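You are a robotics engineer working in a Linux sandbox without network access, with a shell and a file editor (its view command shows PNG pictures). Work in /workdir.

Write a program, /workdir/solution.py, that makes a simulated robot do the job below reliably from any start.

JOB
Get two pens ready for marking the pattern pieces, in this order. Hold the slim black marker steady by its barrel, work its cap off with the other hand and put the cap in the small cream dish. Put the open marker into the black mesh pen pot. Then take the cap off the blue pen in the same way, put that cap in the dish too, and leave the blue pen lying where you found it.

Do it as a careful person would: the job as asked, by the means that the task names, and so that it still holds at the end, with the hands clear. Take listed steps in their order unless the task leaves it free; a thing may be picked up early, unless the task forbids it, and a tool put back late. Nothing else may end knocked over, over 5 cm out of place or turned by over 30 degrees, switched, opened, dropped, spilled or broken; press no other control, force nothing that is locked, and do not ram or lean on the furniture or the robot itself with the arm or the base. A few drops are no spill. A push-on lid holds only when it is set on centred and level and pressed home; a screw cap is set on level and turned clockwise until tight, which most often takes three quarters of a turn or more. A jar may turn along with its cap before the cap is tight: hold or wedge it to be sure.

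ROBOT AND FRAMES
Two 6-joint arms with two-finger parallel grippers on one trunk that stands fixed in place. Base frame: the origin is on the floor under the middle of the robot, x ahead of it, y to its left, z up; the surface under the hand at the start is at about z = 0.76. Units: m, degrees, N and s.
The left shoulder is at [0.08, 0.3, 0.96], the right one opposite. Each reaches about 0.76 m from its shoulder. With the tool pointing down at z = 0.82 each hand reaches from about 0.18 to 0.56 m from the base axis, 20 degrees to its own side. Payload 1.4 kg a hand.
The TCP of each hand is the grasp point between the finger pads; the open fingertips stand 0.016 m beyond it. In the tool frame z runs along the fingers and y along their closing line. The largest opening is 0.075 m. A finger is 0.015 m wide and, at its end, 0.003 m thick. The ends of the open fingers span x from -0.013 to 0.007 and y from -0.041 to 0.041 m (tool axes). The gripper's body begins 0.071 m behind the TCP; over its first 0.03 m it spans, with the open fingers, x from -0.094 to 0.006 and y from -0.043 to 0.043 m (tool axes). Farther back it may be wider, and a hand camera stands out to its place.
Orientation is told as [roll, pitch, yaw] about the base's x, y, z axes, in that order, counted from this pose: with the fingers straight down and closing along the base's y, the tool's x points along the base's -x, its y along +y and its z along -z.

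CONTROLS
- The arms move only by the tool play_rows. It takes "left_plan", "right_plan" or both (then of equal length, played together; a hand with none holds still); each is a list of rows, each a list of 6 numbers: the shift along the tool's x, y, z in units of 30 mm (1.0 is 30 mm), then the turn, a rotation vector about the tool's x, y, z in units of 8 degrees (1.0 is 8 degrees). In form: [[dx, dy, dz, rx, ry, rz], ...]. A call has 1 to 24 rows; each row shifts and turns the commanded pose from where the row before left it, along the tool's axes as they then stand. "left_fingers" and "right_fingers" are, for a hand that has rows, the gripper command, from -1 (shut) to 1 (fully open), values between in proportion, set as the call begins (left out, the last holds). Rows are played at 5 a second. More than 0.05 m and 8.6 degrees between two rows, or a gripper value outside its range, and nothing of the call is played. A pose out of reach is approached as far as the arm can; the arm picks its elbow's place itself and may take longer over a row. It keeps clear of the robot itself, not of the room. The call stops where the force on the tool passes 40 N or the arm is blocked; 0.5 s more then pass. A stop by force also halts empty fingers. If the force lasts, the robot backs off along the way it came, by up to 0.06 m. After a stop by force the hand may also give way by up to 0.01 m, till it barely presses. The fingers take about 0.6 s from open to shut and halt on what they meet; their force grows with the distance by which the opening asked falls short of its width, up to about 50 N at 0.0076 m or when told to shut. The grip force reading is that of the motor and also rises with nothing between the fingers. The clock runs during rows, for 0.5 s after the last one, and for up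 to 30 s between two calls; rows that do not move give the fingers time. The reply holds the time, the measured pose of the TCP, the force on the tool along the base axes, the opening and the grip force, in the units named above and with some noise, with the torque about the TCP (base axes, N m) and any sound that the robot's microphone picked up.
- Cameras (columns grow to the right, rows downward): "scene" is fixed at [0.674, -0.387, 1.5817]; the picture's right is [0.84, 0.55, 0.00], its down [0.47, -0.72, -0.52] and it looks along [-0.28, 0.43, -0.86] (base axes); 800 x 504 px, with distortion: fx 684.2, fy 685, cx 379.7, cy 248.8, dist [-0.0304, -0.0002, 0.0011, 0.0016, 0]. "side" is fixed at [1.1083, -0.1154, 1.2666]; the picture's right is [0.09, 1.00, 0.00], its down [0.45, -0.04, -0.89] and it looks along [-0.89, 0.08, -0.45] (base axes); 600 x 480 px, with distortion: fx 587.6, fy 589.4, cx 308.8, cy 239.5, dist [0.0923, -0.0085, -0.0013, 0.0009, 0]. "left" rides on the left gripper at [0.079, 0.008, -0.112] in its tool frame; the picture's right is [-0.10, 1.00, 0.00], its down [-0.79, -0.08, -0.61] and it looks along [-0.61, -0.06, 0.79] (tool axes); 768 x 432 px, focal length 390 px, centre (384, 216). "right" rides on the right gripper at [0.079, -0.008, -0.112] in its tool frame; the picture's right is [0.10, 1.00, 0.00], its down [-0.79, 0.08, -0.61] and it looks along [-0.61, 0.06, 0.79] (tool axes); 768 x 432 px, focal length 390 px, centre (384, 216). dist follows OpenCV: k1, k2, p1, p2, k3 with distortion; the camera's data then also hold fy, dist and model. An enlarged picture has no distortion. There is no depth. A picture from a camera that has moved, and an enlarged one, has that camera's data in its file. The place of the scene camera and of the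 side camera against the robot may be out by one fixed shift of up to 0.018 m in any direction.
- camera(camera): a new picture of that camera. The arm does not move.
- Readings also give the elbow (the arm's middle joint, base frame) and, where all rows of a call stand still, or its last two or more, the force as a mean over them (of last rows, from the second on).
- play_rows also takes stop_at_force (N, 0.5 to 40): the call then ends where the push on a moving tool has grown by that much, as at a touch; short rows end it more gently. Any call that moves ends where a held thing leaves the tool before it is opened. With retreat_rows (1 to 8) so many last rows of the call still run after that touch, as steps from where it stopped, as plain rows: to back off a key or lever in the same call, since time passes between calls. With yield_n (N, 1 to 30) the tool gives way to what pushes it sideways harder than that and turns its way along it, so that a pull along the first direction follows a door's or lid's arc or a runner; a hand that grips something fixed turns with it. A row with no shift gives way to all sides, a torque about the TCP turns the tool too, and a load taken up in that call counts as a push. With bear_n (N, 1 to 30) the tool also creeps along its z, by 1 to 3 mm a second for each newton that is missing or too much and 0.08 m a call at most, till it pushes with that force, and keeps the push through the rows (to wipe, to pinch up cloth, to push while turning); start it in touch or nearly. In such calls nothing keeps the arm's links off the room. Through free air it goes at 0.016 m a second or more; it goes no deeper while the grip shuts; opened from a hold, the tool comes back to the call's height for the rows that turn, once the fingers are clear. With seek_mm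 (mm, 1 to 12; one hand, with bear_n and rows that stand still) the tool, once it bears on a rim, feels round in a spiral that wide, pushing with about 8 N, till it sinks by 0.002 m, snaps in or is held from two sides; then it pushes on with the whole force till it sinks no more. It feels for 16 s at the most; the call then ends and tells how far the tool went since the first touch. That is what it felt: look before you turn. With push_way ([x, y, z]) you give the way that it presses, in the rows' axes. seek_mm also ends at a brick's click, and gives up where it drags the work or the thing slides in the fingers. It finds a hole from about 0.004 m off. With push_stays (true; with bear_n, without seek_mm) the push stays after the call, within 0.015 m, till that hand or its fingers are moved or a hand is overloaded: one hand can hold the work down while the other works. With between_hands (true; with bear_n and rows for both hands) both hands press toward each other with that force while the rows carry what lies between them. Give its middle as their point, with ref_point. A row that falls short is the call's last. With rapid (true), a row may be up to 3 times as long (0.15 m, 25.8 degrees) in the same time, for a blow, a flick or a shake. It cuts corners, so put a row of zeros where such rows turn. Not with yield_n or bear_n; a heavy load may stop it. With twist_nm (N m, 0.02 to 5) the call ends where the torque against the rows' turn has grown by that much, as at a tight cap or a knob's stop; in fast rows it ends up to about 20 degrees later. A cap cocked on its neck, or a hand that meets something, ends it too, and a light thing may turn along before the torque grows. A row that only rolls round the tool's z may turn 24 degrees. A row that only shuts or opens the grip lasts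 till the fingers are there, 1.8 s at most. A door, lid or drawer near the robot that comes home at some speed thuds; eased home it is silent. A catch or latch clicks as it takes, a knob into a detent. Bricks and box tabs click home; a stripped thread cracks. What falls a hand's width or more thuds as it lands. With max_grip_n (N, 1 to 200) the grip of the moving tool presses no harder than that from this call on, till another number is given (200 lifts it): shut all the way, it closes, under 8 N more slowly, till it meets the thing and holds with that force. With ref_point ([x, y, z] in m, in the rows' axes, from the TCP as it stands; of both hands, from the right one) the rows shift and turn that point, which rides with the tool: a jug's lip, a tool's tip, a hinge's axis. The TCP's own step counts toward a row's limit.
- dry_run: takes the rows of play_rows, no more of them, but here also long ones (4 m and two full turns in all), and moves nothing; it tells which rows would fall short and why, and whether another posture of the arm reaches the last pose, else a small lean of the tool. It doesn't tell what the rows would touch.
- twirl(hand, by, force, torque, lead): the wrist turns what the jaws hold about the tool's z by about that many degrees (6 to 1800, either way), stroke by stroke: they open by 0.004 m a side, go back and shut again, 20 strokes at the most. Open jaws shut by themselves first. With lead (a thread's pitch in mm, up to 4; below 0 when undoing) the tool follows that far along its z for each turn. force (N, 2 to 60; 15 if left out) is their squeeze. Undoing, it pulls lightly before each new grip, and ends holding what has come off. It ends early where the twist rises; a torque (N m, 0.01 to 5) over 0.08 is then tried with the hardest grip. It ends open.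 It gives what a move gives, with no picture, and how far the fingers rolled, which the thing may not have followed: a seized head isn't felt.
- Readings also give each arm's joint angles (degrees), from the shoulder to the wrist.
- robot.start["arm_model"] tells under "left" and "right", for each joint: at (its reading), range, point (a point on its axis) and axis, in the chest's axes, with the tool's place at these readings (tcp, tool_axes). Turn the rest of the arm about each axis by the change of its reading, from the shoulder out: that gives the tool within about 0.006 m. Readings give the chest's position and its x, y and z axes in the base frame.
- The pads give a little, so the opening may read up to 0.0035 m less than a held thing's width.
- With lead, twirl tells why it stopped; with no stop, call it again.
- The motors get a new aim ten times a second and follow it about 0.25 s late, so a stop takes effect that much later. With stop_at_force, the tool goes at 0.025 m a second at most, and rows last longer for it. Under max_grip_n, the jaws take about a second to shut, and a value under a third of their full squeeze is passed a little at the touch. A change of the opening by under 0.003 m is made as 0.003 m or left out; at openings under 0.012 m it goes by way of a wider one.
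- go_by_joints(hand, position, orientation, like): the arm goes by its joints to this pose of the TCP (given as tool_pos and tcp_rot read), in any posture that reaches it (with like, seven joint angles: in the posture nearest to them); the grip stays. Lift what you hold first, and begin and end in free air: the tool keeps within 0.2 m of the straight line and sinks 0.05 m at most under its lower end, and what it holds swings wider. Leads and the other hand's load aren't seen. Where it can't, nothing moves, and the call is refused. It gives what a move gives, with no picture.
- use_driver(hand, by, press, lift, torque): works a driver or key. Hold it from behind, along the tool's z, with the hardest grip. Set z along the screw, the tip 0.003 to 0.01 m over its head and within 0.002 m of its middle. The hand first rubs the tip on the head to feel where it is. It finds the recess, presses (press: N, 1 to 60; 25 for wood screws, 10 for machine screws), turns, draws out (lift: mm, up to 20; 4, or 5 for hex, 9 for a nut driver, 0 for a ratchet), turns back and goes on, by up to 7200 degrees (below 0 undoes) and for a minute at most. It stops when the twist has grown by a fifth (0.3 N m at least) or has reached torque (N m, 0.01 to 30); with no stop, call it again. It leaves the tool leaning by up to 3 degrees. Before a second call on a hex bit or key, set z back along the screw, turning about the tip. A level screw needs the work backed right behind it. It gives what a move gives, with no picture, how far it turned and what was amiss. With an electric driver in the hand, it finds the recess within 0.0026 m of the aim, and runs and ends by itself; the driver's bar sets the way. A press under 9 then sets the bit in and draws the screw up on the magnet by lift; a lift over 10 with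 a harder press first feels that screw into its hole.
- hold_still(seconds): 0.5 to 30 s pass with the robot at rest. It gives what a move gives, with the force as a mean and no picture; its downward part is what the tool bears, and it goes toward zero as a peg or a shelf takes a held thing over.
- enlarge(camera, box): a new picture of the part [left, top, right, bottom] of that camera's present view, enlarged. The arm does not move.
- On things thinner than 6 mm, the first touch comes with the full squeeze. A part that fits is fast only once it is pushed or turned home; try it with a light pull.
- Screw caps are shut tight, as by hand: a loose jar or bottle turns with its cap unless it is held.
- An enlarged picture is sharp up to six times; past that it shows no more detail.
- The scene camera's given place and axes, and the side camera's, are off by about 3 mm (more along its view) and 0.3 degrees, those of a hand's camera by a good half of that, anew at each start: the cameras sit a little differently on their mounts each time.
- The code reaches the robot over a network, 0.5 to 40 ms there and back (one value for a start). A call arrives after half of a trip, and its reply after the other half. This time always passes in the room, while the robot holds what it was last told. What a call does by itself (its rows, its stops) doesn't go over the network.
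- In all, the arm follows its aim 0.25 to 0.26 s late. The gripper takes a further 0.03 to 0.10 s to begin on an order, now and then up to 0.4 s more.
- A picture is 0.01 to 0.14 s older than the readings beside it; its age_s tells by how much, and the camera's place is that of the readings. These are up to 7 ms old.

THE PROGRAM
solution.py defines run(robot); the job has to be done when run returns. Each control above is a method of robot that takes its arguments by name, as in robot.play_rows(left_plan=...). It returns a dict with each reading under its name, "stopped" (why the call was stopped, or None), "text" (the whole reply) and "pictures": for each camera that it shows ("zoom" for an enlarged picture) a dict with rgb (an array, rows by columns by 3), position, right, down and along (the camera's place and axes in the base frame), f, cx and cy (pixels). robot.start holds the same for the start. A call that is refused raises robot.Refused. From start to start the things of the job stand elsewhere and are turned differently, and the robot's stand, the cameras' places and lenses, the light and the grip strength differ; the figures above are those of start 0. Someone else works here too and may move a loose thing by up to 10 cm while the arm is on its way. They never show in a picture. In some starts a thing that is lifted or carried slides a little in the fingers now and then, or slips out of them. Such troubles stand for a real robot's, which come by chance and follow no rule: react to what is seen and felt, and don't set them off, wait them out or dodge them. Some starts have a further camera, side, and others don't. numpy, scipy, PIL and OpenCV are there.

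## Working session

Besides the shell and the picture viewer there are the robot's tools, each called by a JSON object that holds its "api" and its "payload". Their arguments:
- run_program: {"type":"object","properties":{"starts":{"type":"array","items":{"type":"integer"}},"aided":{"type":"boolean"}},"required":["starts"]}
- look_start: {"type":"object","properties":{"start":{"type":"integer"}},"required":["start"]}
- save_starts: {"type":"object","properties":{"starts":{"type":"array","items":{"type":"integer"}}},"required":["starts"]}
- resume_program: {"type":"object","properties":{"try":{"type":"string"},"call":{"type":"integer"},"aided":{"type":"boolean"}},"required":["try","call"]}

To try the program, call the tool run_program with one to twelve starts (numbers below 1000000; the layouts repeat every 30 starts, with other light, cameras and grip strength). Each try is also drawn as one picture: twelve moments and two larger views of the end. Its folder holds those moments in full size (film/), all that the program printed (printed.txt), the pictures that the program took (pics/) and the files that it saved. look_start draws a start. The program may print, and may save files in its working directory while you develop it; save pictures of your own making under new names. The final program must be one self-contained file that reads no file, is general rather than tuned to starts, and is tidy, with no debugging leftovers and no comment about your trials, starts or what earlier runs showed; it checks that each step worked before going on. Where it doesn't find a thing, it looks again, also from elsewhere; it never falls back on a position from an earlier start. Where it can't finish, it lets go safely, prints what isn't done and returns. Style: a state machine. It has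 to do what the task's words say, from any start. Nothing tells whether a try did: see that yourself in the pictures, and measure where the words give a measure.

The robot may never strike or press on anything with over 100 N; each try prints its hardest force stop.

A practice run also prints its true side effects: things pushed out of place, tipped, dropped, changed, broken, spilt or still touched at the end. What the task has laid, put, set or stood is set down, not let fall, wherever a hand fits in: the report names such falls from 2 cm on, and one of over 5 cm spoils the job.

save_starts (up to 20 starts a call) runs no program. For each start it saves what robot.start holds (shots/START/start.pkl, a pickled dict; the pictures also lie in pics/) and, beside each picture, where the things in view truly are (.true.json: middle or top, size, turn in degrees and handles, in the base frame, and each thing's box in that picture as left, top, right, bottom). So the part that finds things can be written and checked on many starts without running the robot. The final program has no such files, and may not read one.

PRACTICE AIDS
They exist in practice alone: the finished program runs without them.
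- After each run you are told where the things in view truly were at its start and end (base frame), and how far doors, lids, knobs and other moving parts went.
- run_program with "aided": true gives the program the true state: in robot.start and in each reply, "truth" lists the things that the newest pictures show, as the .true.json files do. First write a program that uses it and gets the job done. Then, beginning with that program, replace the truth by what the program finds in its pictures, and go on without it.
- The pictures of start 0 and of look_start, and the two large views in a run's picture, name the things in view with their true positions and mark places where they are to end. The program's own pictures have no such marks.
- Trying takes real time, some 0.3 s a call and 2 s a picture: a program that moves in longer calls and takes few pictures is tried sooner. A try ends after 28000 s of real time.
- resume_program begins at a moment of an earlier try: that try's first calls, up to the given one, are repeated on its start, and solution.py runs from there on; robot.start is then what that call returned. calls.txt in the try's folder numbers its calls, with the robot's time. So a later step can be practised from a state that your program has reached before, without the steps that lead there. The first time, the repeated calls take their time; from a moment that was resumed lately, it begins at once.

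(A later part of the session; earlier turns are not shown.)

```bash
cd /workdir; cat dev/src/i_job.py
```

```text
# ---------------------------------------------------------------------------- the job

RED_PEN = capped("red pen", "red")
CAP_SLANTS = DEG * np.array([(-35, 20), (160, 210)])
BARREL_SLANTS = {"pot": DEG * np.array([(30, 55)]), "table": DEG * np.array([(-10, 30), (150, 190)])}
MOST_VISITS = 9


class State(Enum):
    SURVEY = auto()
    FETCH_PEN = auto()
    JOIN_HANDS = auto()
    PULL_CAP = auto()
    FETCH_CAP = auto()
    DISH_CAP = auto()
    FETCH_BARREL = auto()
    POT_BARREL = auto()
    RETURN_BARREL = auto()
    CHECK_ALL = auto()
    RECOVER = auto()
    GIVE_UP = auto()
    END = auto()


class Pen:
    """One of the two pens, where it is to go ("pot" or "table"), and how far it has got."""

    def __init__(self, name, colour, goal):
        self.whole, self.barrel, self.cap = (shape(name, colour) for shape in (capped, bare, cap_of))
        self.name, self.goal = name, goal
        self.found_at = None
        self.lifted = self.open = self.cap_in_dish = self.put_away = False

    def undone(self):
        place = "in the pen pot" if self.goal == "pot" else "back in its place"
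        steps = ((self.open, f"take the cap off the {self.name}"),
                 (self.cap_in_dish, f"put the {self.cap.name} in the dish"),
                 (self.put_away, f"put the {self.barrel.name} {place}"))
        return [step for done, step in steps if not done]

    def is_back(self, rod):
        return (length(rod.origin - self.found_at.origin) < 0.033
                and rod.axis @ self.found_at.axis > np.cos(20 * DEG))


class Job:
    """The state machine. Each state is the method of its name, and returns the next state."""

    def __init__(self, robot):
        self.rig = Rig(robot)
        self.lookout, self.planner = Lookout(self.rig), Planner(self.rig)
        self.pens = [Pen("black marker", "black", "pot"), Pen("blue pen", "blue", "table")]
        self.state, self.surveyed = State.SURVEY, False
        self.visits = Counter()

    def run(self):
        while self.state is not State.END:
            self.state = self.step()
        undone = [step for pen in self.pens for step in pen.undone()]
        print("Not done: " + "; ".join(undone) + "." if undone else "The job is done.")

    def step(self):
        state = self.state
        self.visits[state] += 1
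        if self.visits[state] > MOST_VISITS * (2 if state is State.RECOVER else 1):
            return State.GIVE_UP
        try:
            return getattr(self, state.name.lower())()
        except (Setback, self.rig.robot.Refused) as trouble:
            print(f"Setback in {state.name}: {trouble}")
            return State.RECOVER

    @property
    def pen(self):
        return next((pen for pen in self.pens if pen.undone()), None)

    def holders(self, part):
        return [arm for arm in self.rig.arms if arm.load is not None and arm.load.part == part]

    def next_state(self):
        """What comes next, by how far the job has got and what the hands hold."""
        pen = self.pen
        if pen is None:
            return State.CHECK_ALL
        if not pen.open:
            return (State.FETCH_PEN, State.JOIN_HANDS, State.PULL_CAP)[len(self.holders(pen.whole))]
        if not pen.cap_in_dish:
            return State.DISH_CAP if self.holders(pen.cap) else State.FETCH_CAP
        if not self.holders(pen.barrel):
            return State.FETCH_BARREL
        return State.POT_BARREL if pen.goal == "pot" else State.RETURN_BARREL

    # -- plans

    def dish_plan(self, arm, load):
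        spot = self.rig.dish + [0, 0.012 * (1 if self.pen is self.pens[0] else -1), DISH_FLOOR]
        return self.planner.lay(arm, load, spot, 0.008 if self.pen is self.pens[0] else 0.028)

    def goal_plan(self, arm, load):
        if self.pen.goal == "pot":
            return self.planner.stand_in_pot(arm, load)
        place = self.pen.found_at
        return self.planner.lay(arm, load, self.rig.on_surface(place.origin), 0.018, place.heading)

    def meeting_plan(self, arm, load, start):
        if load.by_cap:
            return self.planner.meeting(arm, load, start, REAR_GRIP, BARREL_SLANTS[self.pen.goal])
        return self.planner.meeting(arm, load, start, CAP_GRIP, CAP_SLANTS)

    def onward_cost(self, arm, load, start):
        """The cost of all that a hand's hold on a part has yet to serve for."""
        pen = self.pen
        if load.part != pen.whole:
            return (self.dish_plan if load.part == pen.cap else self.goal_plan)(arm, load)[0]
        cost, _, grip, _ = self.meeting_plan(arm, load, start)
        for hand, hold in ((arm, load), (self.rig.other(arm), grip)):
            part = pen.cap if hold.by_cap else pen.barrel
            cost += self.onward_cost(hand, Load(part, hold.rod, hold.place), start)
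        return cost + 2 * load.by_cap

    def choose_grip(self, part, rod, stretches):
        """The best (arm, stretch of the part, flip) for picking a part up."""
        choices = [(*self.planner.pick(arm, rod, places, flip), arm, places, flip)
                   for arm in self.rig.arms if arm.load is None
                   for places in stretches for flip in (0, np.pi)]
        least, best = np.inf, None
        for cost, pose, arm, places, flip in sorted(choices, key=lambda choice: choice[0]):
            if cost < min(FEASIBLE, least - 2):
                cost += self.onward_cost(arm, gripped(part, rod, pose), arm.solve(*pose)[0])
                if cost < least:
                    least, best = cost, (arm, places, flip)
        if best is None:
            for arm in self.rig.arms:
                if arm.load is not None:
                    self.put_aside(arm)
            raise Setback(f"no free hand can get at the {part.name}")
        return best

    # -- actions that several states share

    def clear_the_way(self, arm, *poses):
        """Take the other arm away from where this one is going."""
        other = self.rig.other(arm)
        if other.load is None:
            self.rig.park(other)
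            return
        goal = self.planner.make_way(other, poses)
        if length(goal - other.q) > 2 * DEG:
            self.rig.travel(other, goal)

    def hover(self, arm, pose, height):
        """Go above a pose, as high as asked or as the arm can."""
        q, margins = arm.solve(*raised(pose, np.linspace(height, min(height, 0.03), 8)))
        self.rig.travel(arm, q[np.minimum(margins, 3 * DEG).argmax()], 0.004 if height <= STANDOFF else 0.02)

    def roomy_side(self, part, rod):
        """The level way from a lying part's near neighbour to it, and the place that is nearest;
        no way if it lies free."""
        places = np.linspace(*part.span, 15)
        across = unit(np.cross(UP, rod.axis))
        left, right = (self.rig.room_gaps(rod.at(places) + side * across, CAP_RADIUS) for side in (0.003, -0.003))
        crowded = min(left.min(), right.min()) < 0.01
        return crowded * np.sign(left.min() - right.min()) * across, places[np.minimum(left, right).argmin()]

    def pick_up(self, part, rod, stretches):
        """Pick a lying part up. It is looked at anew at each stage of the way down."""
        rig = self.rig
        rig.lying.pop(part, None)
        arm, places, flip = self.choose_grip(part, rod, stretches)
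        pose = self.planner.pick(arm, rod, places, flip)[1]
        self.clear_the_way(arm, pose, raised(pose, 0.12))
        rig.fingers(arm, APPROACH_OPENING)
        for height in (0.12, STANDOFF, 0.018):
            if height < STANDOFF:
                rig.glide(arm, *raised(pose, height))
            else:
                self.hover(arm, pose, height)
            middle = rig.last_seen[part] = rod.at(part.middle)
            views = self.lookout.look(middle, arm)
            seen = self.lookout.find_again(part, rod, views)
            if seen is None and height == STANDOFF:
                raise Setback(f"the {part.name} does not show under the hand")
            if seen and (length(seen.at(part.middle) - middle) > 0.012 or seen.axis @ rod.axis < 0.95):
                raise Setback(f"the {part.name} lies otherwise than before")
            if height == STANDOFF:
                self.lookout.follow_neighbours(middle, views)
            rod, before = seen or rod, pose
            cost, pose = self.planner.pick(arm, rod, places, flip)
            if cost > FEASIBLE or height < STANDOFF and length(to_rotvec(before[1].T @ pose[1])) > 10 * DEG:
                raise Setback(f"something has come in the way of the {part.name}")

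        # Beside a neighbour, the fingers are turned a little so as to swing the part away from it.
        away, nearest = self.roomy_side(part, rod)
        swing = np.sign(np.cross(rod.at(nearest) - pose[0], away)[2]) * 2.5 * DEG
        pose = pose[0], turn(2, swing) @ pose[1]
        rig.fingers(arm, RELEASE_OPENING + 0.003)
        rig.glide(arm, *pose, pace=0.2, tolerance=0.001)
        if not rig.grip(arm):
            rig.let_go(arm, RELEASE_OPENING)
            raise Setback(f"the fingers missed the {part.name}")
        self.pen.lifted = True
        arm.load = gripped(part, rod, arm.pose)
        rig.glide(arm, pose[0] + 0.01 * away + 0.03 * UP, pose[1], pace=0.3, tolerance=0.01)

    def set_down(self, arm, pose):
        """Lower the load from above a pose till it rests, let go and lift the hand."""
        rig, part = self.rig, arm.load.part
        if length((arm.pose[0] - pose[0])[:2]) > 0.005 or length(to_rotvec(arm.pose[1].T @ pose[1])) > 4 * DEG:
            self.hover(arm, pose, 0.035)
        rig.glide(arm, *pose, pace=0.3, tolerance=0.003)
        if arm.pose[0][2] - pose[0][2] > 0.016:
            rig.glide(arm, *raised(pose, STANDOFF), tolerance=0.02)
            raise Setback(f"the {part.name} met something on the way down")
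        rod = arm.load.rod.out_of(*arm.pose)
        rig.last_seen[part] = rod.at(part.middle)
        rig.let_go(arm, RELEASE_OPENING)
        rig.glide(arm, *raised(arm.pose, STANDOFF), tolerance=0.02)
        return rod

    def put_aside(self, arm):
        """Lay the load on a free part of the table."""
        self.clear_the_way(arm, arm.pose)
        cost, pose = self.planner.lay(arm, arm.load, np.array([0.47, 0.08 * arm.side, TABLE]), 0.16)
        if cost > 2 * FEASIBLE:
            raise Setback(f"there is no place to lay the {arm.load.part.name} down")
        self.clear_the_way(arm, pose)
        self.set_down(arm, pose)
        self.rig.park(arm)

    def withdraw(self, arm):
        """One hand lets go of a pen that the other hand holds."""
        self.rig.let_go(arm, APPROACH_OPENING)
        self.rig.glide(arm, *backed_off(arm.pose, STANDOFF), tolerance=0.02)

    def locate(self, part):
        def find(view, middle, half):
            return self.lookout.find_lying(part, view, middle, half)

        return self.lookout.seek(part.name, find, self.rig.last_seen.get(part))

    def shows(self, test, point):
        """Whether a test holds for the scene camera's view of a point, or for a free hand's."""
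        rig = self.rig
        if test(self.lookout.look(point)[0]):
            return True
        for arm in sorted(rig.arms, key=lambda hand: -hand.side * point[1]):
            if arm.load is None:
                rig.travel(arm, rig.viewpoint(arm, point, 0.26))
                seen = test(self.lookout.look(point, arm)[0])
                rig.park(arm)
                if seen:
                    return True
        return False

    def is_in_dish(self, cap):
        return self.shows(lambda view: self.lookout.cap_in_dish(cap, view), self.rig.dish)

    def is_in_pot(self, barrel):
        return self.shows(lambda view: score_in_pot(view, self.rig.pot, barrel) > POTTED_SCORE,
                          self.rig.pot + 0.07 * UP)

    # -- states

    def survey(self):
        """Find the things and calibrate the arms."""
        rig = self.rig
        rig.calibration = None
        scene = rig.overview()
        rig.dish, rig.pot = (place if sureness > 1 else None for place, sureness in
                             (find(scene, WORK_AREA, WORK_HALF) for find in (find_dish, find_pot)))
        for part in [pen.whole for pen in self.pens] + [RED_PEN]:
            rod, sureness = self.lookout.find_lying(part, scene, WORK_AREA, WORK_HALF)
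            if sureness > 1:
                rig.lying[part], rig.last_seen[part] = rod, rod.origin
        places = [rig.last_seen.get(pen.whole, WORK_AREA) for pen in self.pens]
        rig.calibrate(scene, places + [np.mean(places, axis=0)])
        self.surveyed = True
        return self.take_stock()

    def take_stock(self):
        rig = self.rig
        rig.pot = self.lookout.seek("pot", find_pot, rig.pot)
        rig.dish = self.lookout.seek("dish", find_dish, rig.dish)
        return self.next_state()

    def fetch_pen(self):
        pen = self.pen
        rod = self.locate(pen.whole)
        if not pen.lifted:
            pen.found_at = rod
        barrel = (REAR_GRIP, REAR_GRIP + 0.008) if pen.goal == "pot" else (MIDDLE_GRIP, REAR_GRIP)
        self.pick_up(pen.whole, rod, [barrel, (CAP_GRIP, CAP_GRIP + 0.002)])
        return State.JOIN_HANDS

    def join_hands(self):
        """Hold the pen out, and take its other end with the free hand."""
        rig = self.rig
        holder, = self.holders(self.pen.whole)
        taker = rig.other(holder)
        rig.park(taker)
        self.lookout.measure_load(holder, self.lookout.look(holder.pose[0]))
        cost, q, grip, roll = self.meeting_plan(holder, holder.load, holder.q)
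        if cost > FEASIBLE or abs(holder.load.place - CAP_MOUTH) < 0.006:
            self.put_aside(holder)
            return State.FETCH_PEN
        rig.travel(holder, q, 0.005)
        rig.fingers(taker, APPROACH_OPENING)

        def aim():
            return tool_pose(holder.load.rod.out_of(*holder.pose), grip.rod, roll)

        self.lookout.measure_load(holder, self.lookout.look(aim()[0]))
        for _ in range(3):
            pose = aim()
            waiting = backed_off(pose, STANDOFF)
            if max(self.planner.strain(taker, p, APPROACH_OPENING)[0] for p in (pose, waiting)) > FEASIBLE:
                raise Setback("the free hand cannot get at the pen")
            rig.travel(taker, taker.solve(*waiting)[0], 0.004)
            self.lookout.measure_load(holder, self.lookout.look(pose[0], taker))
            if length(aim()[0] - pose[0]) < 0.008:
                break
        rig.glide(taker, *aim())
        if not rig.grip(taker):
            self.withdraw(taker)
            self.lookout.inspect_load(holder)
            raise Setback("the free hand missed the pen")
        taker.load = grip
        rig.check_loads()
        return State.PULL_CAP

    def pull_cap(self):
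        """Pull along the pen, ever harder, while the other hand holds against it."""
        rig, pen = self.rig, self.pen
        holder, capper = sorted(rig.arms, key=lambda arm: arm.load.place)
        starts = {arm: arm.q for arm in rig.arms}

        def spacing():
            return np.subtract(*(arm.load.rod.out_of(*arm.pose).at(arm.load.place) for arm in (capper, holder)))

        def commands(force):
            return {arm: pushing(starts[arm], arm.load.point, way * force * unit(line) @ arm.pose_at(starts[arm])[1])
                    for arm, way in ((holder, -1), (capper, 1))}

        def exert(force):
            rig.play({arm: [arm.command_for(q)] for arm, q in commands(force).items()})

        def parted():
            return length(spacing()) > length(line) + 0.03

        line, force, rig.heard_pop = spacing(), 0, False
        try:
            while force < HARDEST_PULL and not parted():
                force += 2.5 if force < 5 else 1
                if force > self.planner.pull and any(
                        self.planner.strain(arm, arm.pose_at(q), HOLD_OPENING)[0] > FEASIBLE
                        for arm, q in commands(force).items()):
                    self.planner.pull = force + 3
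                    break
                exert(force)
                if min(holder.opening, capper.opening) < THINNEST_HOLD:
                    break
        finally:
            pen.open = rig.heard_pop or parted() and min(holder.opening, capper.opening) > THINNEST_HOLD
            if pen.open:
                holder.load.part, capper.load.part = pen.barrel, pen.cap
        rig.check_loads()
        if not pen.open:
            for rest in np.linspace(force - 1, 0, 9):
                exert(rest)
            self.withdraw(capper)
            raise Setback("the cap did not come off")
        return State.DISH_CAP

    def fetch_cap(self):
        pen = self.pen
        if self.is_in_dish(pen.cap):
            pen.cap_in_dish = True
        else:
            self.pick_up(pen.cap, self.locate(pen.cap), [(pen.cap.middle, pen.cap.middle + 0.002)])
        return self.next_state()

    def dish_cap(self):
        rig, pen = self.rig, self.pen
        arm, = self.holders(pen.cap)
        self.lookout.look(rig.dish)
        for _ in range(3):
            dish = rig.dish
            cost, pose = self.dish_plan(arm, arm.load)
            if cost > FEASIBLE:
                self.put_aside(arm)
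                return State.FETCH_CAP
            self.clear_the_way(arm, pose, raised(pose, STANDOFF))
            self.hover(arm, pose, 0.045)
            views = self.lookout.look(rig.dish, arm)
            if length(rig.dish - dish) < 0.01:
                break
        first = self.pens[0].cap
        beside = self.lookout.cap_in_dish(first, views[0]) if pen.cap != first else None
        pose = self.dish_plan(arm, arm.load)[1]
        if beside is not None:
            rig.lying[first] = beside
            pose = cheapest([self.dish_plan(arm, arm.load), (FEASIBLE, raised(pose, 0.008))])[1]
            del rig.lying[first]
        self.set_down(arm, pose)
        pen.cap_in_dish = self.lookout.cap_in_dish(pen.cap, self.lookout.look(rig.dish, arm)[0]) is not None
        rig.park(arm)
        return self.next_state()

    def fetch_barrel(self):
        rig, pen = self.rig, self.pen
        if pen.goal == "pot" and self.is_in_pot(pen.barrel):
            pen.put_away = rig.pot_filled = True
            return self.next_state()
        rod = self.locate(pen.barrel)
        if pen.goal == "pot":
            self.pick_up(pen.barrel, rod, [(REAR_GRIP, REAR_GRIP + 0.008), (0, 0.035)])
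        elif pen.is_back(rod):
            pen.put_away = True
        else:
            self.pick_up(pen.barrel, rod, [(0, REAR_GRIP), (0, 0.03)])
        return self.next_state()

    def pot_barrel(self):
        rig, pen = self.rig, self.pen
        arm, = self.holders(pen.barrel)
        self.lookout.inspect_load(arm)
        for _ in range(4):
            cost, inside, above = self.goal_plan(arm, arm.load)
            if cost > FEASIBLE:
                self.put_aside(arm)
                return State.FETCH_BARREL
            foot = arm.load.rod.out_of(*arm.pose).at(arm.load.free_end)
            over_pot = length(foot[:2] - rig.pot[:2]) < 0.015
            if over_pot and length(to_rotvec(arm.pose[1].T @ above[1])) < 15 * DEG:
                break
            self.clear_the_way(arm, inside, above)
            rig.travel(arm, arm.solve(*above)[0], 0.004)
            self.lookout.inspect_load(arm)
        else:
            raise Setback("the marker did not come to hang over the pot")
        if rig.other_gaps(arm, *rig.body(arm, arm.solve(*inside)[0])).min() < 0.05:
            rig.park(rig.other(arm))
        rig.glide(arm, *above, tolerance=0.004)
        rig.glide(arm, *inside, tolerance=0.004)
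        if arm.pose[0][2] - inside[0][2] > 0.025:
            rig.glide(arm, *above, tolerance=0.02)
            raise Setback("the marker met something on its way into the pot")
        rig.last_seen[pen.barrel] = rig.pot
        rig.let_go(arm, APPROACH_OPENING)
        rig.glide(arm, *raised(backed_off(inside, 0.03), 0.04), tolerance=0.02)
        rig.pot_filled = True
        for hand in (rig.other(arm), arm):
            rig.park(hand)
        pen.put_away = rig.pot_filled = self.is_in_pot(pen.barrel)
        return self.next_state()

    def return_barrel(self):
        rig, pen = self.rig, self.pen
        arm, = self.holders(pen.barrel)
        self.lookout.inspect_load(arm)
        cost, pose = self.goal_plan(arm, arm.load)
        if cost < FEASIBLE:
            self.clear_the_way(arm, pose)
            self.hover(arm, pose, 0.035)
            self.lookout.follow_neighbours(pen.found_at.origin, self.lookout.inspect_load(arm))
            cost, pose = self.goal_plan(arm, arm.load)
        if cost > FEASIBLE:
            self.put_aside(arm)
            return State.FETCH_BARREL
        if rig.other_gaps(arm, *rig.body(arm, arm.solve(*pose)[0])).min() < 0.05:
            rig.park(rig.other(arm))
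        rod = self.set_down(arm, pose)
        rod = self.lookout.find_again(pen.barrel, rod, self.lookout.look(rod.origin, arm))
        pen.put_away = rod is not None and pen.is_back(rod)
        return self.next_state()

    def check_all(self):
        """With the hands out of the way, see that everything is still where it belongs."""
        for arm in self.rig.arms:
            self.rig.park(arm)
        for pen in self.pens:
            pen.cap_in_dish = self.is_in_dish(pen.cap)
            pen.put_away = (self.is_in_pot(pen.barrel) if pen.goal == "pot"
                            else pen.is_back(self.locate(pen.barrel)))
        return State.END if self.pen is None else self.next_state()

    def recover(self):
        """After a setback: see what the hands still hold, take the empty ones away, look again."""
        rig = self.rig
        rig.call("hold_still", seconds=1)
        rig.drop_lost_loads()
        for arm in rig.arms:
            if arm.load is None:
                rig.fingers(arm, RELEASE_OPENING)
                if arm.pose[0][2] < TABLE + 0.04:
                    rig.glide(arm, *raised(arm.pose, 0.04), tolerance=0.02)
                rig.park(arm)
        return self.take_stock() if self.surveyed else State.SURVEY

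    def give_up(self):
        """Lay down what the hands hold, and take them away."""
        for arm in self.rig.arms * 2:
            try:
                if arm.load is not None and len(self.holders(arm.load.part)) == 2:
                    self.withdraw(arm)
                if arm.load is not None:
                    self.put_aside(arm)
                self.rig.park(arm)
            except (Setback, self.rig.robot.Refused) as trouble:
                print(f"Setback in letting go: {trouble}")
                self.rig.drop_lost_loads()
        return State.END


def run(robot):
    Job(robot).run()
```

```bash
cd /workdir; cat dev/src/e_find.py dev/src/h_look.py
```

```text
# ---------------------------------------------------------------------------- finding things

# The scores of a Strip from which on a part counts as seen.
LYING_SCORE = {"black": 0.7, "blue": 0.5, "red": 0.45}
HELD_SCORE, POTTED_SCORE = 0.5, 0.45


@dataclass(frozen=True)
class Part:
    """A capped pen, a bare barrel or a cap, with its radius at places along it."""
    name: str
    colour: str
    places: tuple
    radii: tuple

    @property
    def span(self):
        return self.places[0], self.places[-1]

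    @property
    def middle(self):
        return sum(self.span) / 2

    def radius(self, place):
        return np.interp(place, self.places, self.radii)


def capped(name, colour):
    return Part(name, colour, (REAR, REAR + 0.003, CAP_MOUTH - 1e-4, CAP_MOUTH, CAP_TOP),
                (0.003, BARREL_RADIUS, BARREL_RADIUS, CAP_RADIUS, CAP_RADIUS))


def bare(name, colour):
    return Part("open " + name, colour, (REAR, REAR + 0.003, 0.046, NIB),
                (0.003, BARREL_RADIUS, BARREL_RADIUS, 0.001))


def cap_of(name, colour):
    return Part(f"{name}'s cap", colour, (CAP_MOUTH, CAP_TOP), (CAP_RADIUS, CAP_RADIUS))


@dataclass
class Load:
    """What a hand holds: the part, its pose in the tool's frame, and the place that is pinched."""
    part: Part
    rod: Rod
    place: float

    @property
    def point(self):
        return self.rod.at(self.place)

    @property
    def by_cap(self):
        return self.place > CAP_MOUTH

    @property
    def free_end(self):
        return self.part.span[int(self.place < self.part.middle)]


def likeness(rgb, colour):
    """For each pixel, from 0 to 1, how well it fits a pen's colour."""
    red, green, blue = np.moveaxis(np.log(blur(rgb, 1) + 10), -1, 0)
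    bluish = np.clip((blue - (red + green) / 2 - 0.2) / 0.2, 0, 1)
    reddish = np.clip((red - (blue + green) / 2 - 0.4) / 0.25, 0, 1)
    return {"blue": bluish, "red": reddish, "black": 1 - np.maximum(bluish, reddish)}[colour]


def slopes(rgb, down=0.8, across=0.8):
    """The slopes of the logarithm of a picture along its rows' and its columns' count."""
    smooth = cv2.GaussianBlur(np.log(rgb + 12), (0, 0), sigmaX=across, sigmaY=down)
    return np.gradient(smooth, axis=(0, 1))


def edge_field(rgb, mask):
    """Edges as complex numbers: their strength from 0 to 1, and twice their normal's angle."""
    along_x, along_y = slopes(rgb)
    field = np.square(along_x + 1j * along_y).sum(-1)
    inner = cv2.erode(mask, np.ones((5, 5)))
    usual = np.median(np.abs(field)[inner > 0]) if inner.any() else 1
    return inner * field / (np.abs(field) + 8 * usual + 1e-5)


def correlate(image, kernel):
    return cv2.filter2D(np.ascontiguousarray(image, np.float32), -1, kernel.astype(np.float32),
                        borderType=cv2.BORDER_CONSTANT)


def kernel_points(half, cell):
    grid = plane_grid((0, 0), half, cell)
    return grid[..., 0] + 1j * grid[..., 1]


def ring_response(view, middle, half, height, radius, width):
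    """For each centre on a 1 mm grid: how much of a level ring shows as edges, and how much
    brighter its inside is than its outside."""
    rim = round(1000 * radius) + 12
    rgb, mask = view.flat(plane_grid(middle, half + rim / 1000, 0.001, TABLE + height))
    field, points = edge_field(rgb, mask), kernel_points(rim / 1000, 0.001)
    ring = np.exp(-0.5 * np.square((np.abs(points) - radius) / width))
    radial = ring * np.exp(2j * np.angle(points))
    seen = np.maximum(correlate(mask, ring), 0.6 * ring.sum())
    edges = (correlate(field.real, radial.real) + correlate(field.imag, radial.imag)) / seen
    inside, outside = (correlate(mask * np.log(rgb.mean(-1) + 12), band) / (correlate(mask, band) + 1)
                       for band in (np.abs(points) < radius, np.abs(np.abs(points) - radius - 0.008) < 0.004))
    return edges[rim:-rim, rim:-rim], (inside - outside)[rim:-rim, rim:-rim]


def best_centre(response, middle, half):
    index = np.unravel_index(response.argmax(), response.shape)
    return plane_grid(middle, half, 0.001)[index], float(response[index])


def find_dish(view, middle, half):
    """The dish's place on the table within a square, and a score that is above 1 if it is sure."""
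    edges, contrast = ring_response(view, middle, half, DISH_HEIGHT - 0.001, DISH_RADIUS - 0.001, 0.0017)
    return best_centre(edges * np.clip(contrast / 0.6, 0, 1) / 0.4, middle, half)


def find_pot(view, middle, half):
    """The pot's place on the table within a square, and a score that is above 1 if it is sure."""
    rim = ring_response(view, middle, half, POT_HEIGHT - 0.002, POT_RADIUS - 0.002, 0.0017)[0]
    foot = ring_response(view, middle, half, 0.006, POT_RADIUS - 0.002, 0.0017)[0]
    return best_centre((np.minimum(rim, 3 * foot + 0.15) + np.minimum(foot, rim)) / 0.65, middle, half)


class Strip:
    """A view's picture of the surroundings of a guessed pen, laid out along that pen."""

    CELL = 0.0003

    def __init__(self, view, part, guess, half_width=0.03):
        self.eye, self.part = view.position, part
        self.middle = guess.at(part.middle)
        across = unit(np.cross(self.middle - self.eye, guess.axis))
        self.axes = np.stack([guess.axis, across], -1)
        self.normal = np.cross(guess.axis, across)
        self.half = np.round(np.array([part.span[1] - part.middle + 0.05, half_width]) / self.CELL)
        cells = np.stack(np.meshgrid(*(np.arange(-n, n + 1) for n in self.half), indexing="ij"), -1)
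        rgb, mask = view.flat(self.middle + self.CELL * cells @ self.axes.T)
        mask = cv2.erode(mask, np.ones((9, 5)))
        grain = blur(np.square(slopes(rgb)[0]).sum(-1), 2)
        layers = []
        for slope, window, rough in ((slopes(rgb, down=6)[1], (1, 11), grain),
                                     (slopes(rgb, down=1.2, across=3)[0], (13, 1), 0)):
            size = cv2.morphologyEx(length(slope), cv2.MORPH_TOPHAT, np.ones(window))
            usual = np.median(size[mask > 0]) if mask.any() else 1
            crest = size / (cv2.dilate(size, np.ones(np.minimum(window, 5))) + 1e-9)
            layers.append(np.square(crest * size) / (size ** 2 + 20 * usual ** 2 + rough + 1e-4))
        self.layers = np.dstack(layers + [likeness(rgb, part.colour), mask]) * mask[..., None]

    def score(self, rod):
        """For each pose: how well the part's outline shows there, and the share that is in view."""
        part = self.part
        low, high = part.span
        rays = np.stack([rod.at(low), rod.at(high)], 1) - self.eye
        nearer = ((self.middle - self.eye) @ self.normal / (rays @ self.normal))[..., None]
        ends = (self.eye + nearer * rays - self.middle) @ self.axes
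        across = unit(ends[:, 1:] - ends[:, :1]) @ [[0, 1], [-1, 0]]

        def probe(places, offsets):
            shares = np.broadcast_to((places - low) / (high - low), (len(ends), np.shape(offsets)[-1]))[..., None]
            scale = nearer[:, :1] + shares * (nearer[:, 1:] - nearer[:, :1])
            points = ends[:, :1] + shares * (ends[:, 1:] - ends[:, :1]) + scale * offsets[:, None] * across
            cells = (points / self.CELL + self.half)[..., ::-1].astype(np.float32)
            return np.moveaxis(cv2.remap(self.layers, cells, None, cv2.INTER_LINEAR), -1, 0)

        places = np.repeat(np.linspace(low + 0.003, high - 0.003, 20), 2)
        sides = np.tile([-1, 1], 20)
        edge, _, _, seen = probe(places, sides * part.radius(places))
        clutter, _, spill, _ = probe(places[::3], sides[::3] * (part.radius(places[::3]) + 0.002))
        _, _, colour, colour_seen = probe(places[::3], sides[::3] * 0.6 * part.radius(places[::3]))
        beyond = np.repeat([low - 0.016, low - 0.008, high + 0.008, high + 0.016], 2)
        overrun = probe(beyond, sides[:8] * np.maximum(part.radius(beyond), BARREL_RADIUS))[0]
        slant = np.abs((unit(rays) * rod.axis[:, None]).sum(-1))
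        bulge = part.radius([low, high]) * slant / np.sqrt(1.01 - slant ** 2)
        steps = [low, high] + [-1, 1] * bulge
        if low < CAP_MOUTH < CAP_TOP == high:
            away = np.sign((rays[:, 1] * rod.axis).sum(-1))
            steps = np.c_[steps, CAP_MOUTH + away * bulge[:, 1]]
        steps = steps[..., None] + [-0.0008, 0, 0.0008]
        closed = probe(steps.reshape(len(steps), -1), np.zeros(steps[0].size))[1]
        share = seen.mean(1)
        total = edge.mean(1) / np.maximum(share, 0.5) + 0.3 * closed.reshape(steps.shape).max(2).mean(1)
        total -= 0.3 * clutter.mean(1) + 0.25 * overrun.mean(1)
        total -= 0.7 * (colour_seen - colour).mean(1) / np.maximum(share, 0.5)
        if part.colour != "black":
            total -= 0.5 * spill.mean(1)
        return total, share


def lying_rod(part, middle, heading):
    """The pose of a part that lies with its middle on a point."""
    axis = direction(heading, (part.radii[-2] - part.radii[1]) / 0.105)
    centre = middle + (part.radii[1] + part.radii[-2]) / 2 * UP
    return Rod(centre - part.middle * axis, axis)


def pen_candidates(view, part, middle, half, count):
    """Rough middles and headings of what looks most like a lying part, within a square."""
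    grid = plane_grid(middle, half + 0.08, 0.0008, TABLE + CAP_RADIUS)
    rgb, mask = view.flat(grid)
    field, colour = edge_field(rgb, mask), likeness(rgb, part.colour) * mask
    phase = field / (np.abs(field) + 1e-9)
    harmonics = [field * colour * phase ** n for n in range(3)]
    harmonics = [cv2.pyrDown(h.real) + 1j * cv2.pyrDown(h.imag) for h in harmonics]
    grid, colour = grid[::2, ::2], cv2.pyrDown(colour)
    reach = part.span[1] - part.middle
    points = kernel_points(reach + 0.035, 0.0016)
    best, headings = np.zeros((2,) + colour.shape)
    for heading in np.arange(0, np.pi, 4 * DEG):
        local = points * np.exp(-1j * heading)
        along, across = np.abs(local.real), np.abs(local.imag)
        inside = (along < reach) & (across < 0.007)
        flanks = (along < reach) & (np.abs(across - 0.014) < 0.004)
        onward = (np.abs(along - reach - 0.02) < 0.015) & (across < 0.007)
        kernel = inside / inside.sum() - 0.7 * flanks / flanks.sum() - 0.7 * onward / onward.sum()
        evidence = colour
        if part.colour == "black":
            evidence = sum((h * np.exp(-1j * n * (2 * heading + np.pi))).real
                           for n, h in enumerate(harmonics, 1)).clip(0, 1.5)
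        response = correlate(evidence, kernel)
        headings[response > best] = heading
        best = np.maximum(best, response)
    best[np.abs(grid[..., :2] - middle[:2]).max(-1) > half] = 0
    found = []
    while len(found) < count and best.max() > 0.08:
        index = np.unravel_index(best.argmax(), best.shape)
        found.append((grid[index], headings[index]))
        ends = [grid[index] + side * 0.4 * reach * direction(headings[index]) for side in (-1, 1)]
        best[segment_distance(grid, *ends) < 0.01] = 0
    return found


def fit_lying(views, part, middle, heading, slack=0.006):
    """Fit a lying part near a guess, both ways round. Gives (score, pose) pairs, the better first."""
    strips = [Strip(view, part, lying_rod(part, middle, heading)) for view in views]
    along, across = direction(heading), direction(heading + np.pi / 2)
    fits = []
    for flip in (0, np.pi):
        def rods(rows):
            centre = middle + rows[..., :1] * along + rows[..., 1:2] * across
            return lying_rod(part, centre, heading + flip + rows[..., 2])

        def cost(rows):
            return -np.mean([strip.score(rods(rows))[0] for strip in strips], axis=0)

        limit = np.array([0.018, slack, 0.005 / (part.span[1] - part.middle)])
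        best, least = search(cost, -limit, limit, 2000)
        fits.append((-least, rods(best)))
    return sorted(fits, key=lambda fit: -fit[0])


def find_in_dish(view, dish, cap):
    """The pose of a cap that shows against the inside of the dish, or None."""
    grid = plane_grid(dish, DISH_RADIUS + 0.02, 0.001, TABLE + DISH_FLOOR + CAP_RADIUS)
    rgb, mask = view.flat(grid)
    through_rim = view.ground(view.project(grid), TABLE + DISH_HEIGHT)
    inside = (mask > 0) & (length(through_rim[..., :2] - dish[:2]) < DISH_RADIUS - 0.006)
    if not inside.any():
        return None
    white = np.percentile(rgb[inside], 60, axis=0)
    dark = rgb[..., 0] < 0.5 * white[0]
    spots = inside & dark & (likeness(rgb, cap.colour) > 0.5)
    spots = cv2.morphologyEx(spots.astype(np.uint8), cv2.MORPH_CLOSE, np.ones((4, 4)))
    labels = cv2.connectedComponents(cv2.morphologyEx(spots, cv2.MORPH_OPEN, np.ones((5, 5))))[1]
    areas = np.bincount(labels.ravel())
    points = grid[(labels > 0) & (areas[labels] > 60)]
    if len(points) < 130:
        return None
    middle = points.mean(0)
    axis = np.linalg.svd(points - middle, full_matrices=False)[2][0]
    return Rod(middle - cap.middle * axis, axis)


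def score_in_pot(view, pot, part):
    """How well a pen shows that leans in the pot."""
    def rods(rows):
        heading, swing, out = np.moveaxis(rows, -1, 0)
        foot = pot + POT_FLOOR * UP - out[..., None] * direction(heading + swing)
        rest = pot + POT_HEIGHT * UP + (POT_RADIUS - 0.008) * direction(heading)
        return Rod(foot - part.span[1] * unit(foot - rest), unit(foot - rest))

    scores = []
    for heading in np.arange(8) * 45 * DEG:
        strip = Strip(view, part, rods(np.array([heading, 0, 0.02])), 0.04)
        scores.append(-search(lambda rows: -strip.score(rods(rows))[0],
                              [heading - 0.5, -0.7, -0.02], [heading + 0.5, 0.7, 0.039], 2500)[1])
    return max(scores)


def fit_held(views, load, pose):
    """Measure how a part lies in the fingers. Gives the load as seen, or None."""
    part, closing = load.part, np.array([0.0, 1, 0])
    limit = np.array([0.025, 0.008, 35 * DEG, 0.004, 2 * DEG])

    def rods(rows):
        slide, sink, pivot, aside, skew = np.moveaxis(rows[..., None], -2, 0)
        axis = unit(turn(1, pivot[..., 0]) @ (load.rod.axis * [1, 0, 1]) + skew * closing)
        point = load.point * [1, 0, 1] + sink * np.cross(load.rod.axis, closing) + aside * closing
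        return Rod(point - (load.place + slide) * axis, axis)

    clues = []
    for view in views:
        strip = Strip(view, part, load.rod.out_of(*pose), 0.07)

        def cost(rows):
            return 0.04 * np.abs(rows / limit)[:, :3].sum(-1) - strip.score(rods(rows).out_of(*pose))[0]

        boxes = [(limit * [-0.3, -0.5, -0.15, -1, -1], limit * [0.3, 0.5, 0.15, 1, 1]),
                 (-limit, limit * [1, 1, 0, 1, 1]), (-limit * [1, 1, 0, 1, 1], limit)]
        found = [search(cost, *box, 8000, 10) for box in boxes]
        best, least = min(found, key=lambda fit: fit[1])
        if -least < HELD_SCORE or strip.score(rods(best[None]).out_of(*pose))[1] < 0.35:
            continue
        seen = rods(best).out_of(*pose)
        for place in (load.place, load.free_end):
            ray = seen.at(place) - view.position
            across, noise = unit(np.cross(ray, seen.axis)), 0.0006 + 0.002 * length(ray)
            clues.append((place, seen.at(place), across / noise))
            if place == load.free_end and view.share_seen(seen.at([place - 0.004, place + 0.004])) > 0.9:
                clues.append((place, seen.at(place), np.cross(unit(ray), across) / (2 * noise)))
    if not clues:
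        return None
    places, points, weights = map(np.array, zip(*clues))

    def misfit(x):
        return np.r_[((rods(x * limit).out_of(*pose).at(places) - points) * weights).sum(-1),
                     x * [5, 4, 8, 2, 2]]

    best = least_squares(misfit, np.zeros(5), loss="soft_l1").x * limit
    return Load(part, rods(best), load.place + best[0])


# ---------------------------------------------------------------------------- keeping track

WORK_AREA, WORK_HALF = np.array([0.53, 0.0, TABLE]), 0.36
NEARBY = 0.13


class Lookout:
    """Finds the things and follows them when they move."""

    def __init__(self, rig):
        self.rig = rig

    def views_in_turn(self, guess):
        """Ever more laborious views, each with the middle and half width of a square to search."""
        rig = self.rig
        free = [arm for arm in rig.arms if arm.load is None]
        if guess is not None:
            yield rig.scene_close_up(rig.on_surface(guess), NEARBY + 0.05), guess, NEARBY
        for arm in free:
            rig.park(arm)
        yield rig.overview(), WORK_AREA, WORK_HALF
        places = [WORK_AREA + [x, y, 0] for y in (0, -0.22, 0.22) for x in (-0.1, 0.12)]
        if guess is not None:
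            places = [guess] + sorted(places, key=lambda place: length(place - guess))
        for place in places if free else []:
            arm = max(free, key=lambda hand: hand.side * place[1])
            if len(free) == 2:
                rig.park(rig.other(arm))
            rig.travel(arm, rig.viewpoint(arm, rig.on_surface(place), 0.3))
            yield rig.hand_view(arm), place, 0.18
            yield rig.scene_close_up(rig.on_surface(place), 0.22), place, 0.18

    def seek(self, name, find, guess):
        """Look until `find` is sure of a thing."""
        for view, middle, half in self.views_in_turn(guess):
            found, sureness = find(view, middle, half)
            if sureness > 1:
                return found
        raise Setback(f"the {name} is nowhere to be seen")

    def without_others(self, view, part):
        """A view in which the known things that could be taken for a part are hidden."""
        rig, view = self.rig, view.duplicate()
        rods = [(arm.load.part, arm.load.rod.out_of(*arm.pose)) for arm in rig.arms if arm.load]
        rods += [(other, rod) for other, rod in rig.lying.items()
                 if other != part and other.colour == part.colour]
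        for other, rod in rods:
            view.hide_balls(rod.at(np.linspace(*other.span, 15)), [0.012] * 15)
        if part.colour == "black" and rig.pot is not None:
            top = (0.06, 0.125) if rig.pot_filled else (POT_RADIUS, POT_HEIGHT)
            view.hide_hull(np.vstack([ring_points(rig.pot, POT_RADIUS, 0), ring_points(rig.pot, *top)]))
        return view

    def find_lying(self, part, view, middle, half):
        """The pose of a lying part within a square, and a score that is above 1 if it is sure."""
        view, needed = self.without_others(view, part), LYING_SCORE[part.colour]
        best, rod = 0, None
        for place, heading in pen_candidates(view, part, middle, half, 4):
            score, fitted = fit_lying([view], part, self.rig.on_surface(place), heading)[0]
            if score > best:
                best, rod = score, fitted
            if best > 1.25 * needed:
                break
        return rod, best / needed

    def find_again(self, part, rod, views):
        """A lying part's pose, at or near a former one, by the first view that shows it; or None."""
        middle = self.rig.on_surface(rod.at(part.middle))
        for view in views:
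            if view.share_seen(rod.at(np.linspace(*part.span, 20))) > 0.5:
                fits = fit_lying([view], part, middle, rod.heading)
                score, fitted = max(fits, key=lambda fit: fit[0] + 0.05 * fit[1].axis @ rod.axis)
                if score > LYING_SCORE[part.colour]:
                    return fitted
        for view in views:
            fitted, sureness = self.find_lying(part, view, middle, NEARBY)
            if sureness > 1:
                return fitted
        return None

    def cap_in_dish(self, cap, view):
        return find_in_dish(self.without_others(view, cap), self.rig.dish, cap)

    def follow_vessel(self, name, find, place, rim, views):
        found, sureness = max((find(view, place, NEARBY) for view in views), key=lambda pair: pair[1])
        if sureness > 1:
            return found
        if length(found - place) > 0.008 and max(view.share_seen(ring_points(place, *rim)) for view in views) > 0.9:
            raise Setback(f"the {name} is no longer where it was")
        return place

    def look(self, point, *hands):
        """Views of a point by some hands and the scene camera. Also brings the places of the
        dish and the pot up to date."""
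        rig = self.rig
        views = [rig.hand_view(arm) for arm in hands] + [rig.scene_close_up(point, 0.17)]
        wide = [rig.scene_close_up((rig.dish + rig.pot) / 2, length(rig.dish - rig.pot) / 2 + 0.16)]
        rig.check_loads()
        rig.dish = self.follow_vessel("dish", find_dish, rig.dish, (DISH_RADIUS, DISH_HEIGHT), views + wide)
        rig.pot = self.follow_vessel("pot", find_pot, rig.pot, (POT_RADIUS, POT_HEIGHT), views + wide)
        return views

    def follow_neighbours(self, point, views):
        for part, rod in self.rig.lying.items():
            if segment_distance(point, *rod.at(part.span)) < 0.2:
                self.rig.lying[part] = self.find_again(part, rod, views) or rod

    @staticmethod
    def measure_load(arm, views):
        """Bring a held part's pose in the fingers up to date. Tells whether it could be seen."""
        seen = fit_held(views, arm.load, arm.pose)
        arm.load = seen or arm.load
        return seen is not None

    def inspect_load(self, arm):
        """Let the free hand look at a held pen from the side."""
        rig, load, (position, rotation) = self.rig, arm.load, arm.pose
        point = position + rotation @ load.rod.at(0.3 * load.place + 0.7 * load.free_end)
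        other = rig.other(arm)
        rig.travel(other, rig.viewpoint(other, point, 0.28, along=rotation[:, 1]))
        views = self.look(point, other)
        self.measure_load(arm, views)
        return views
```

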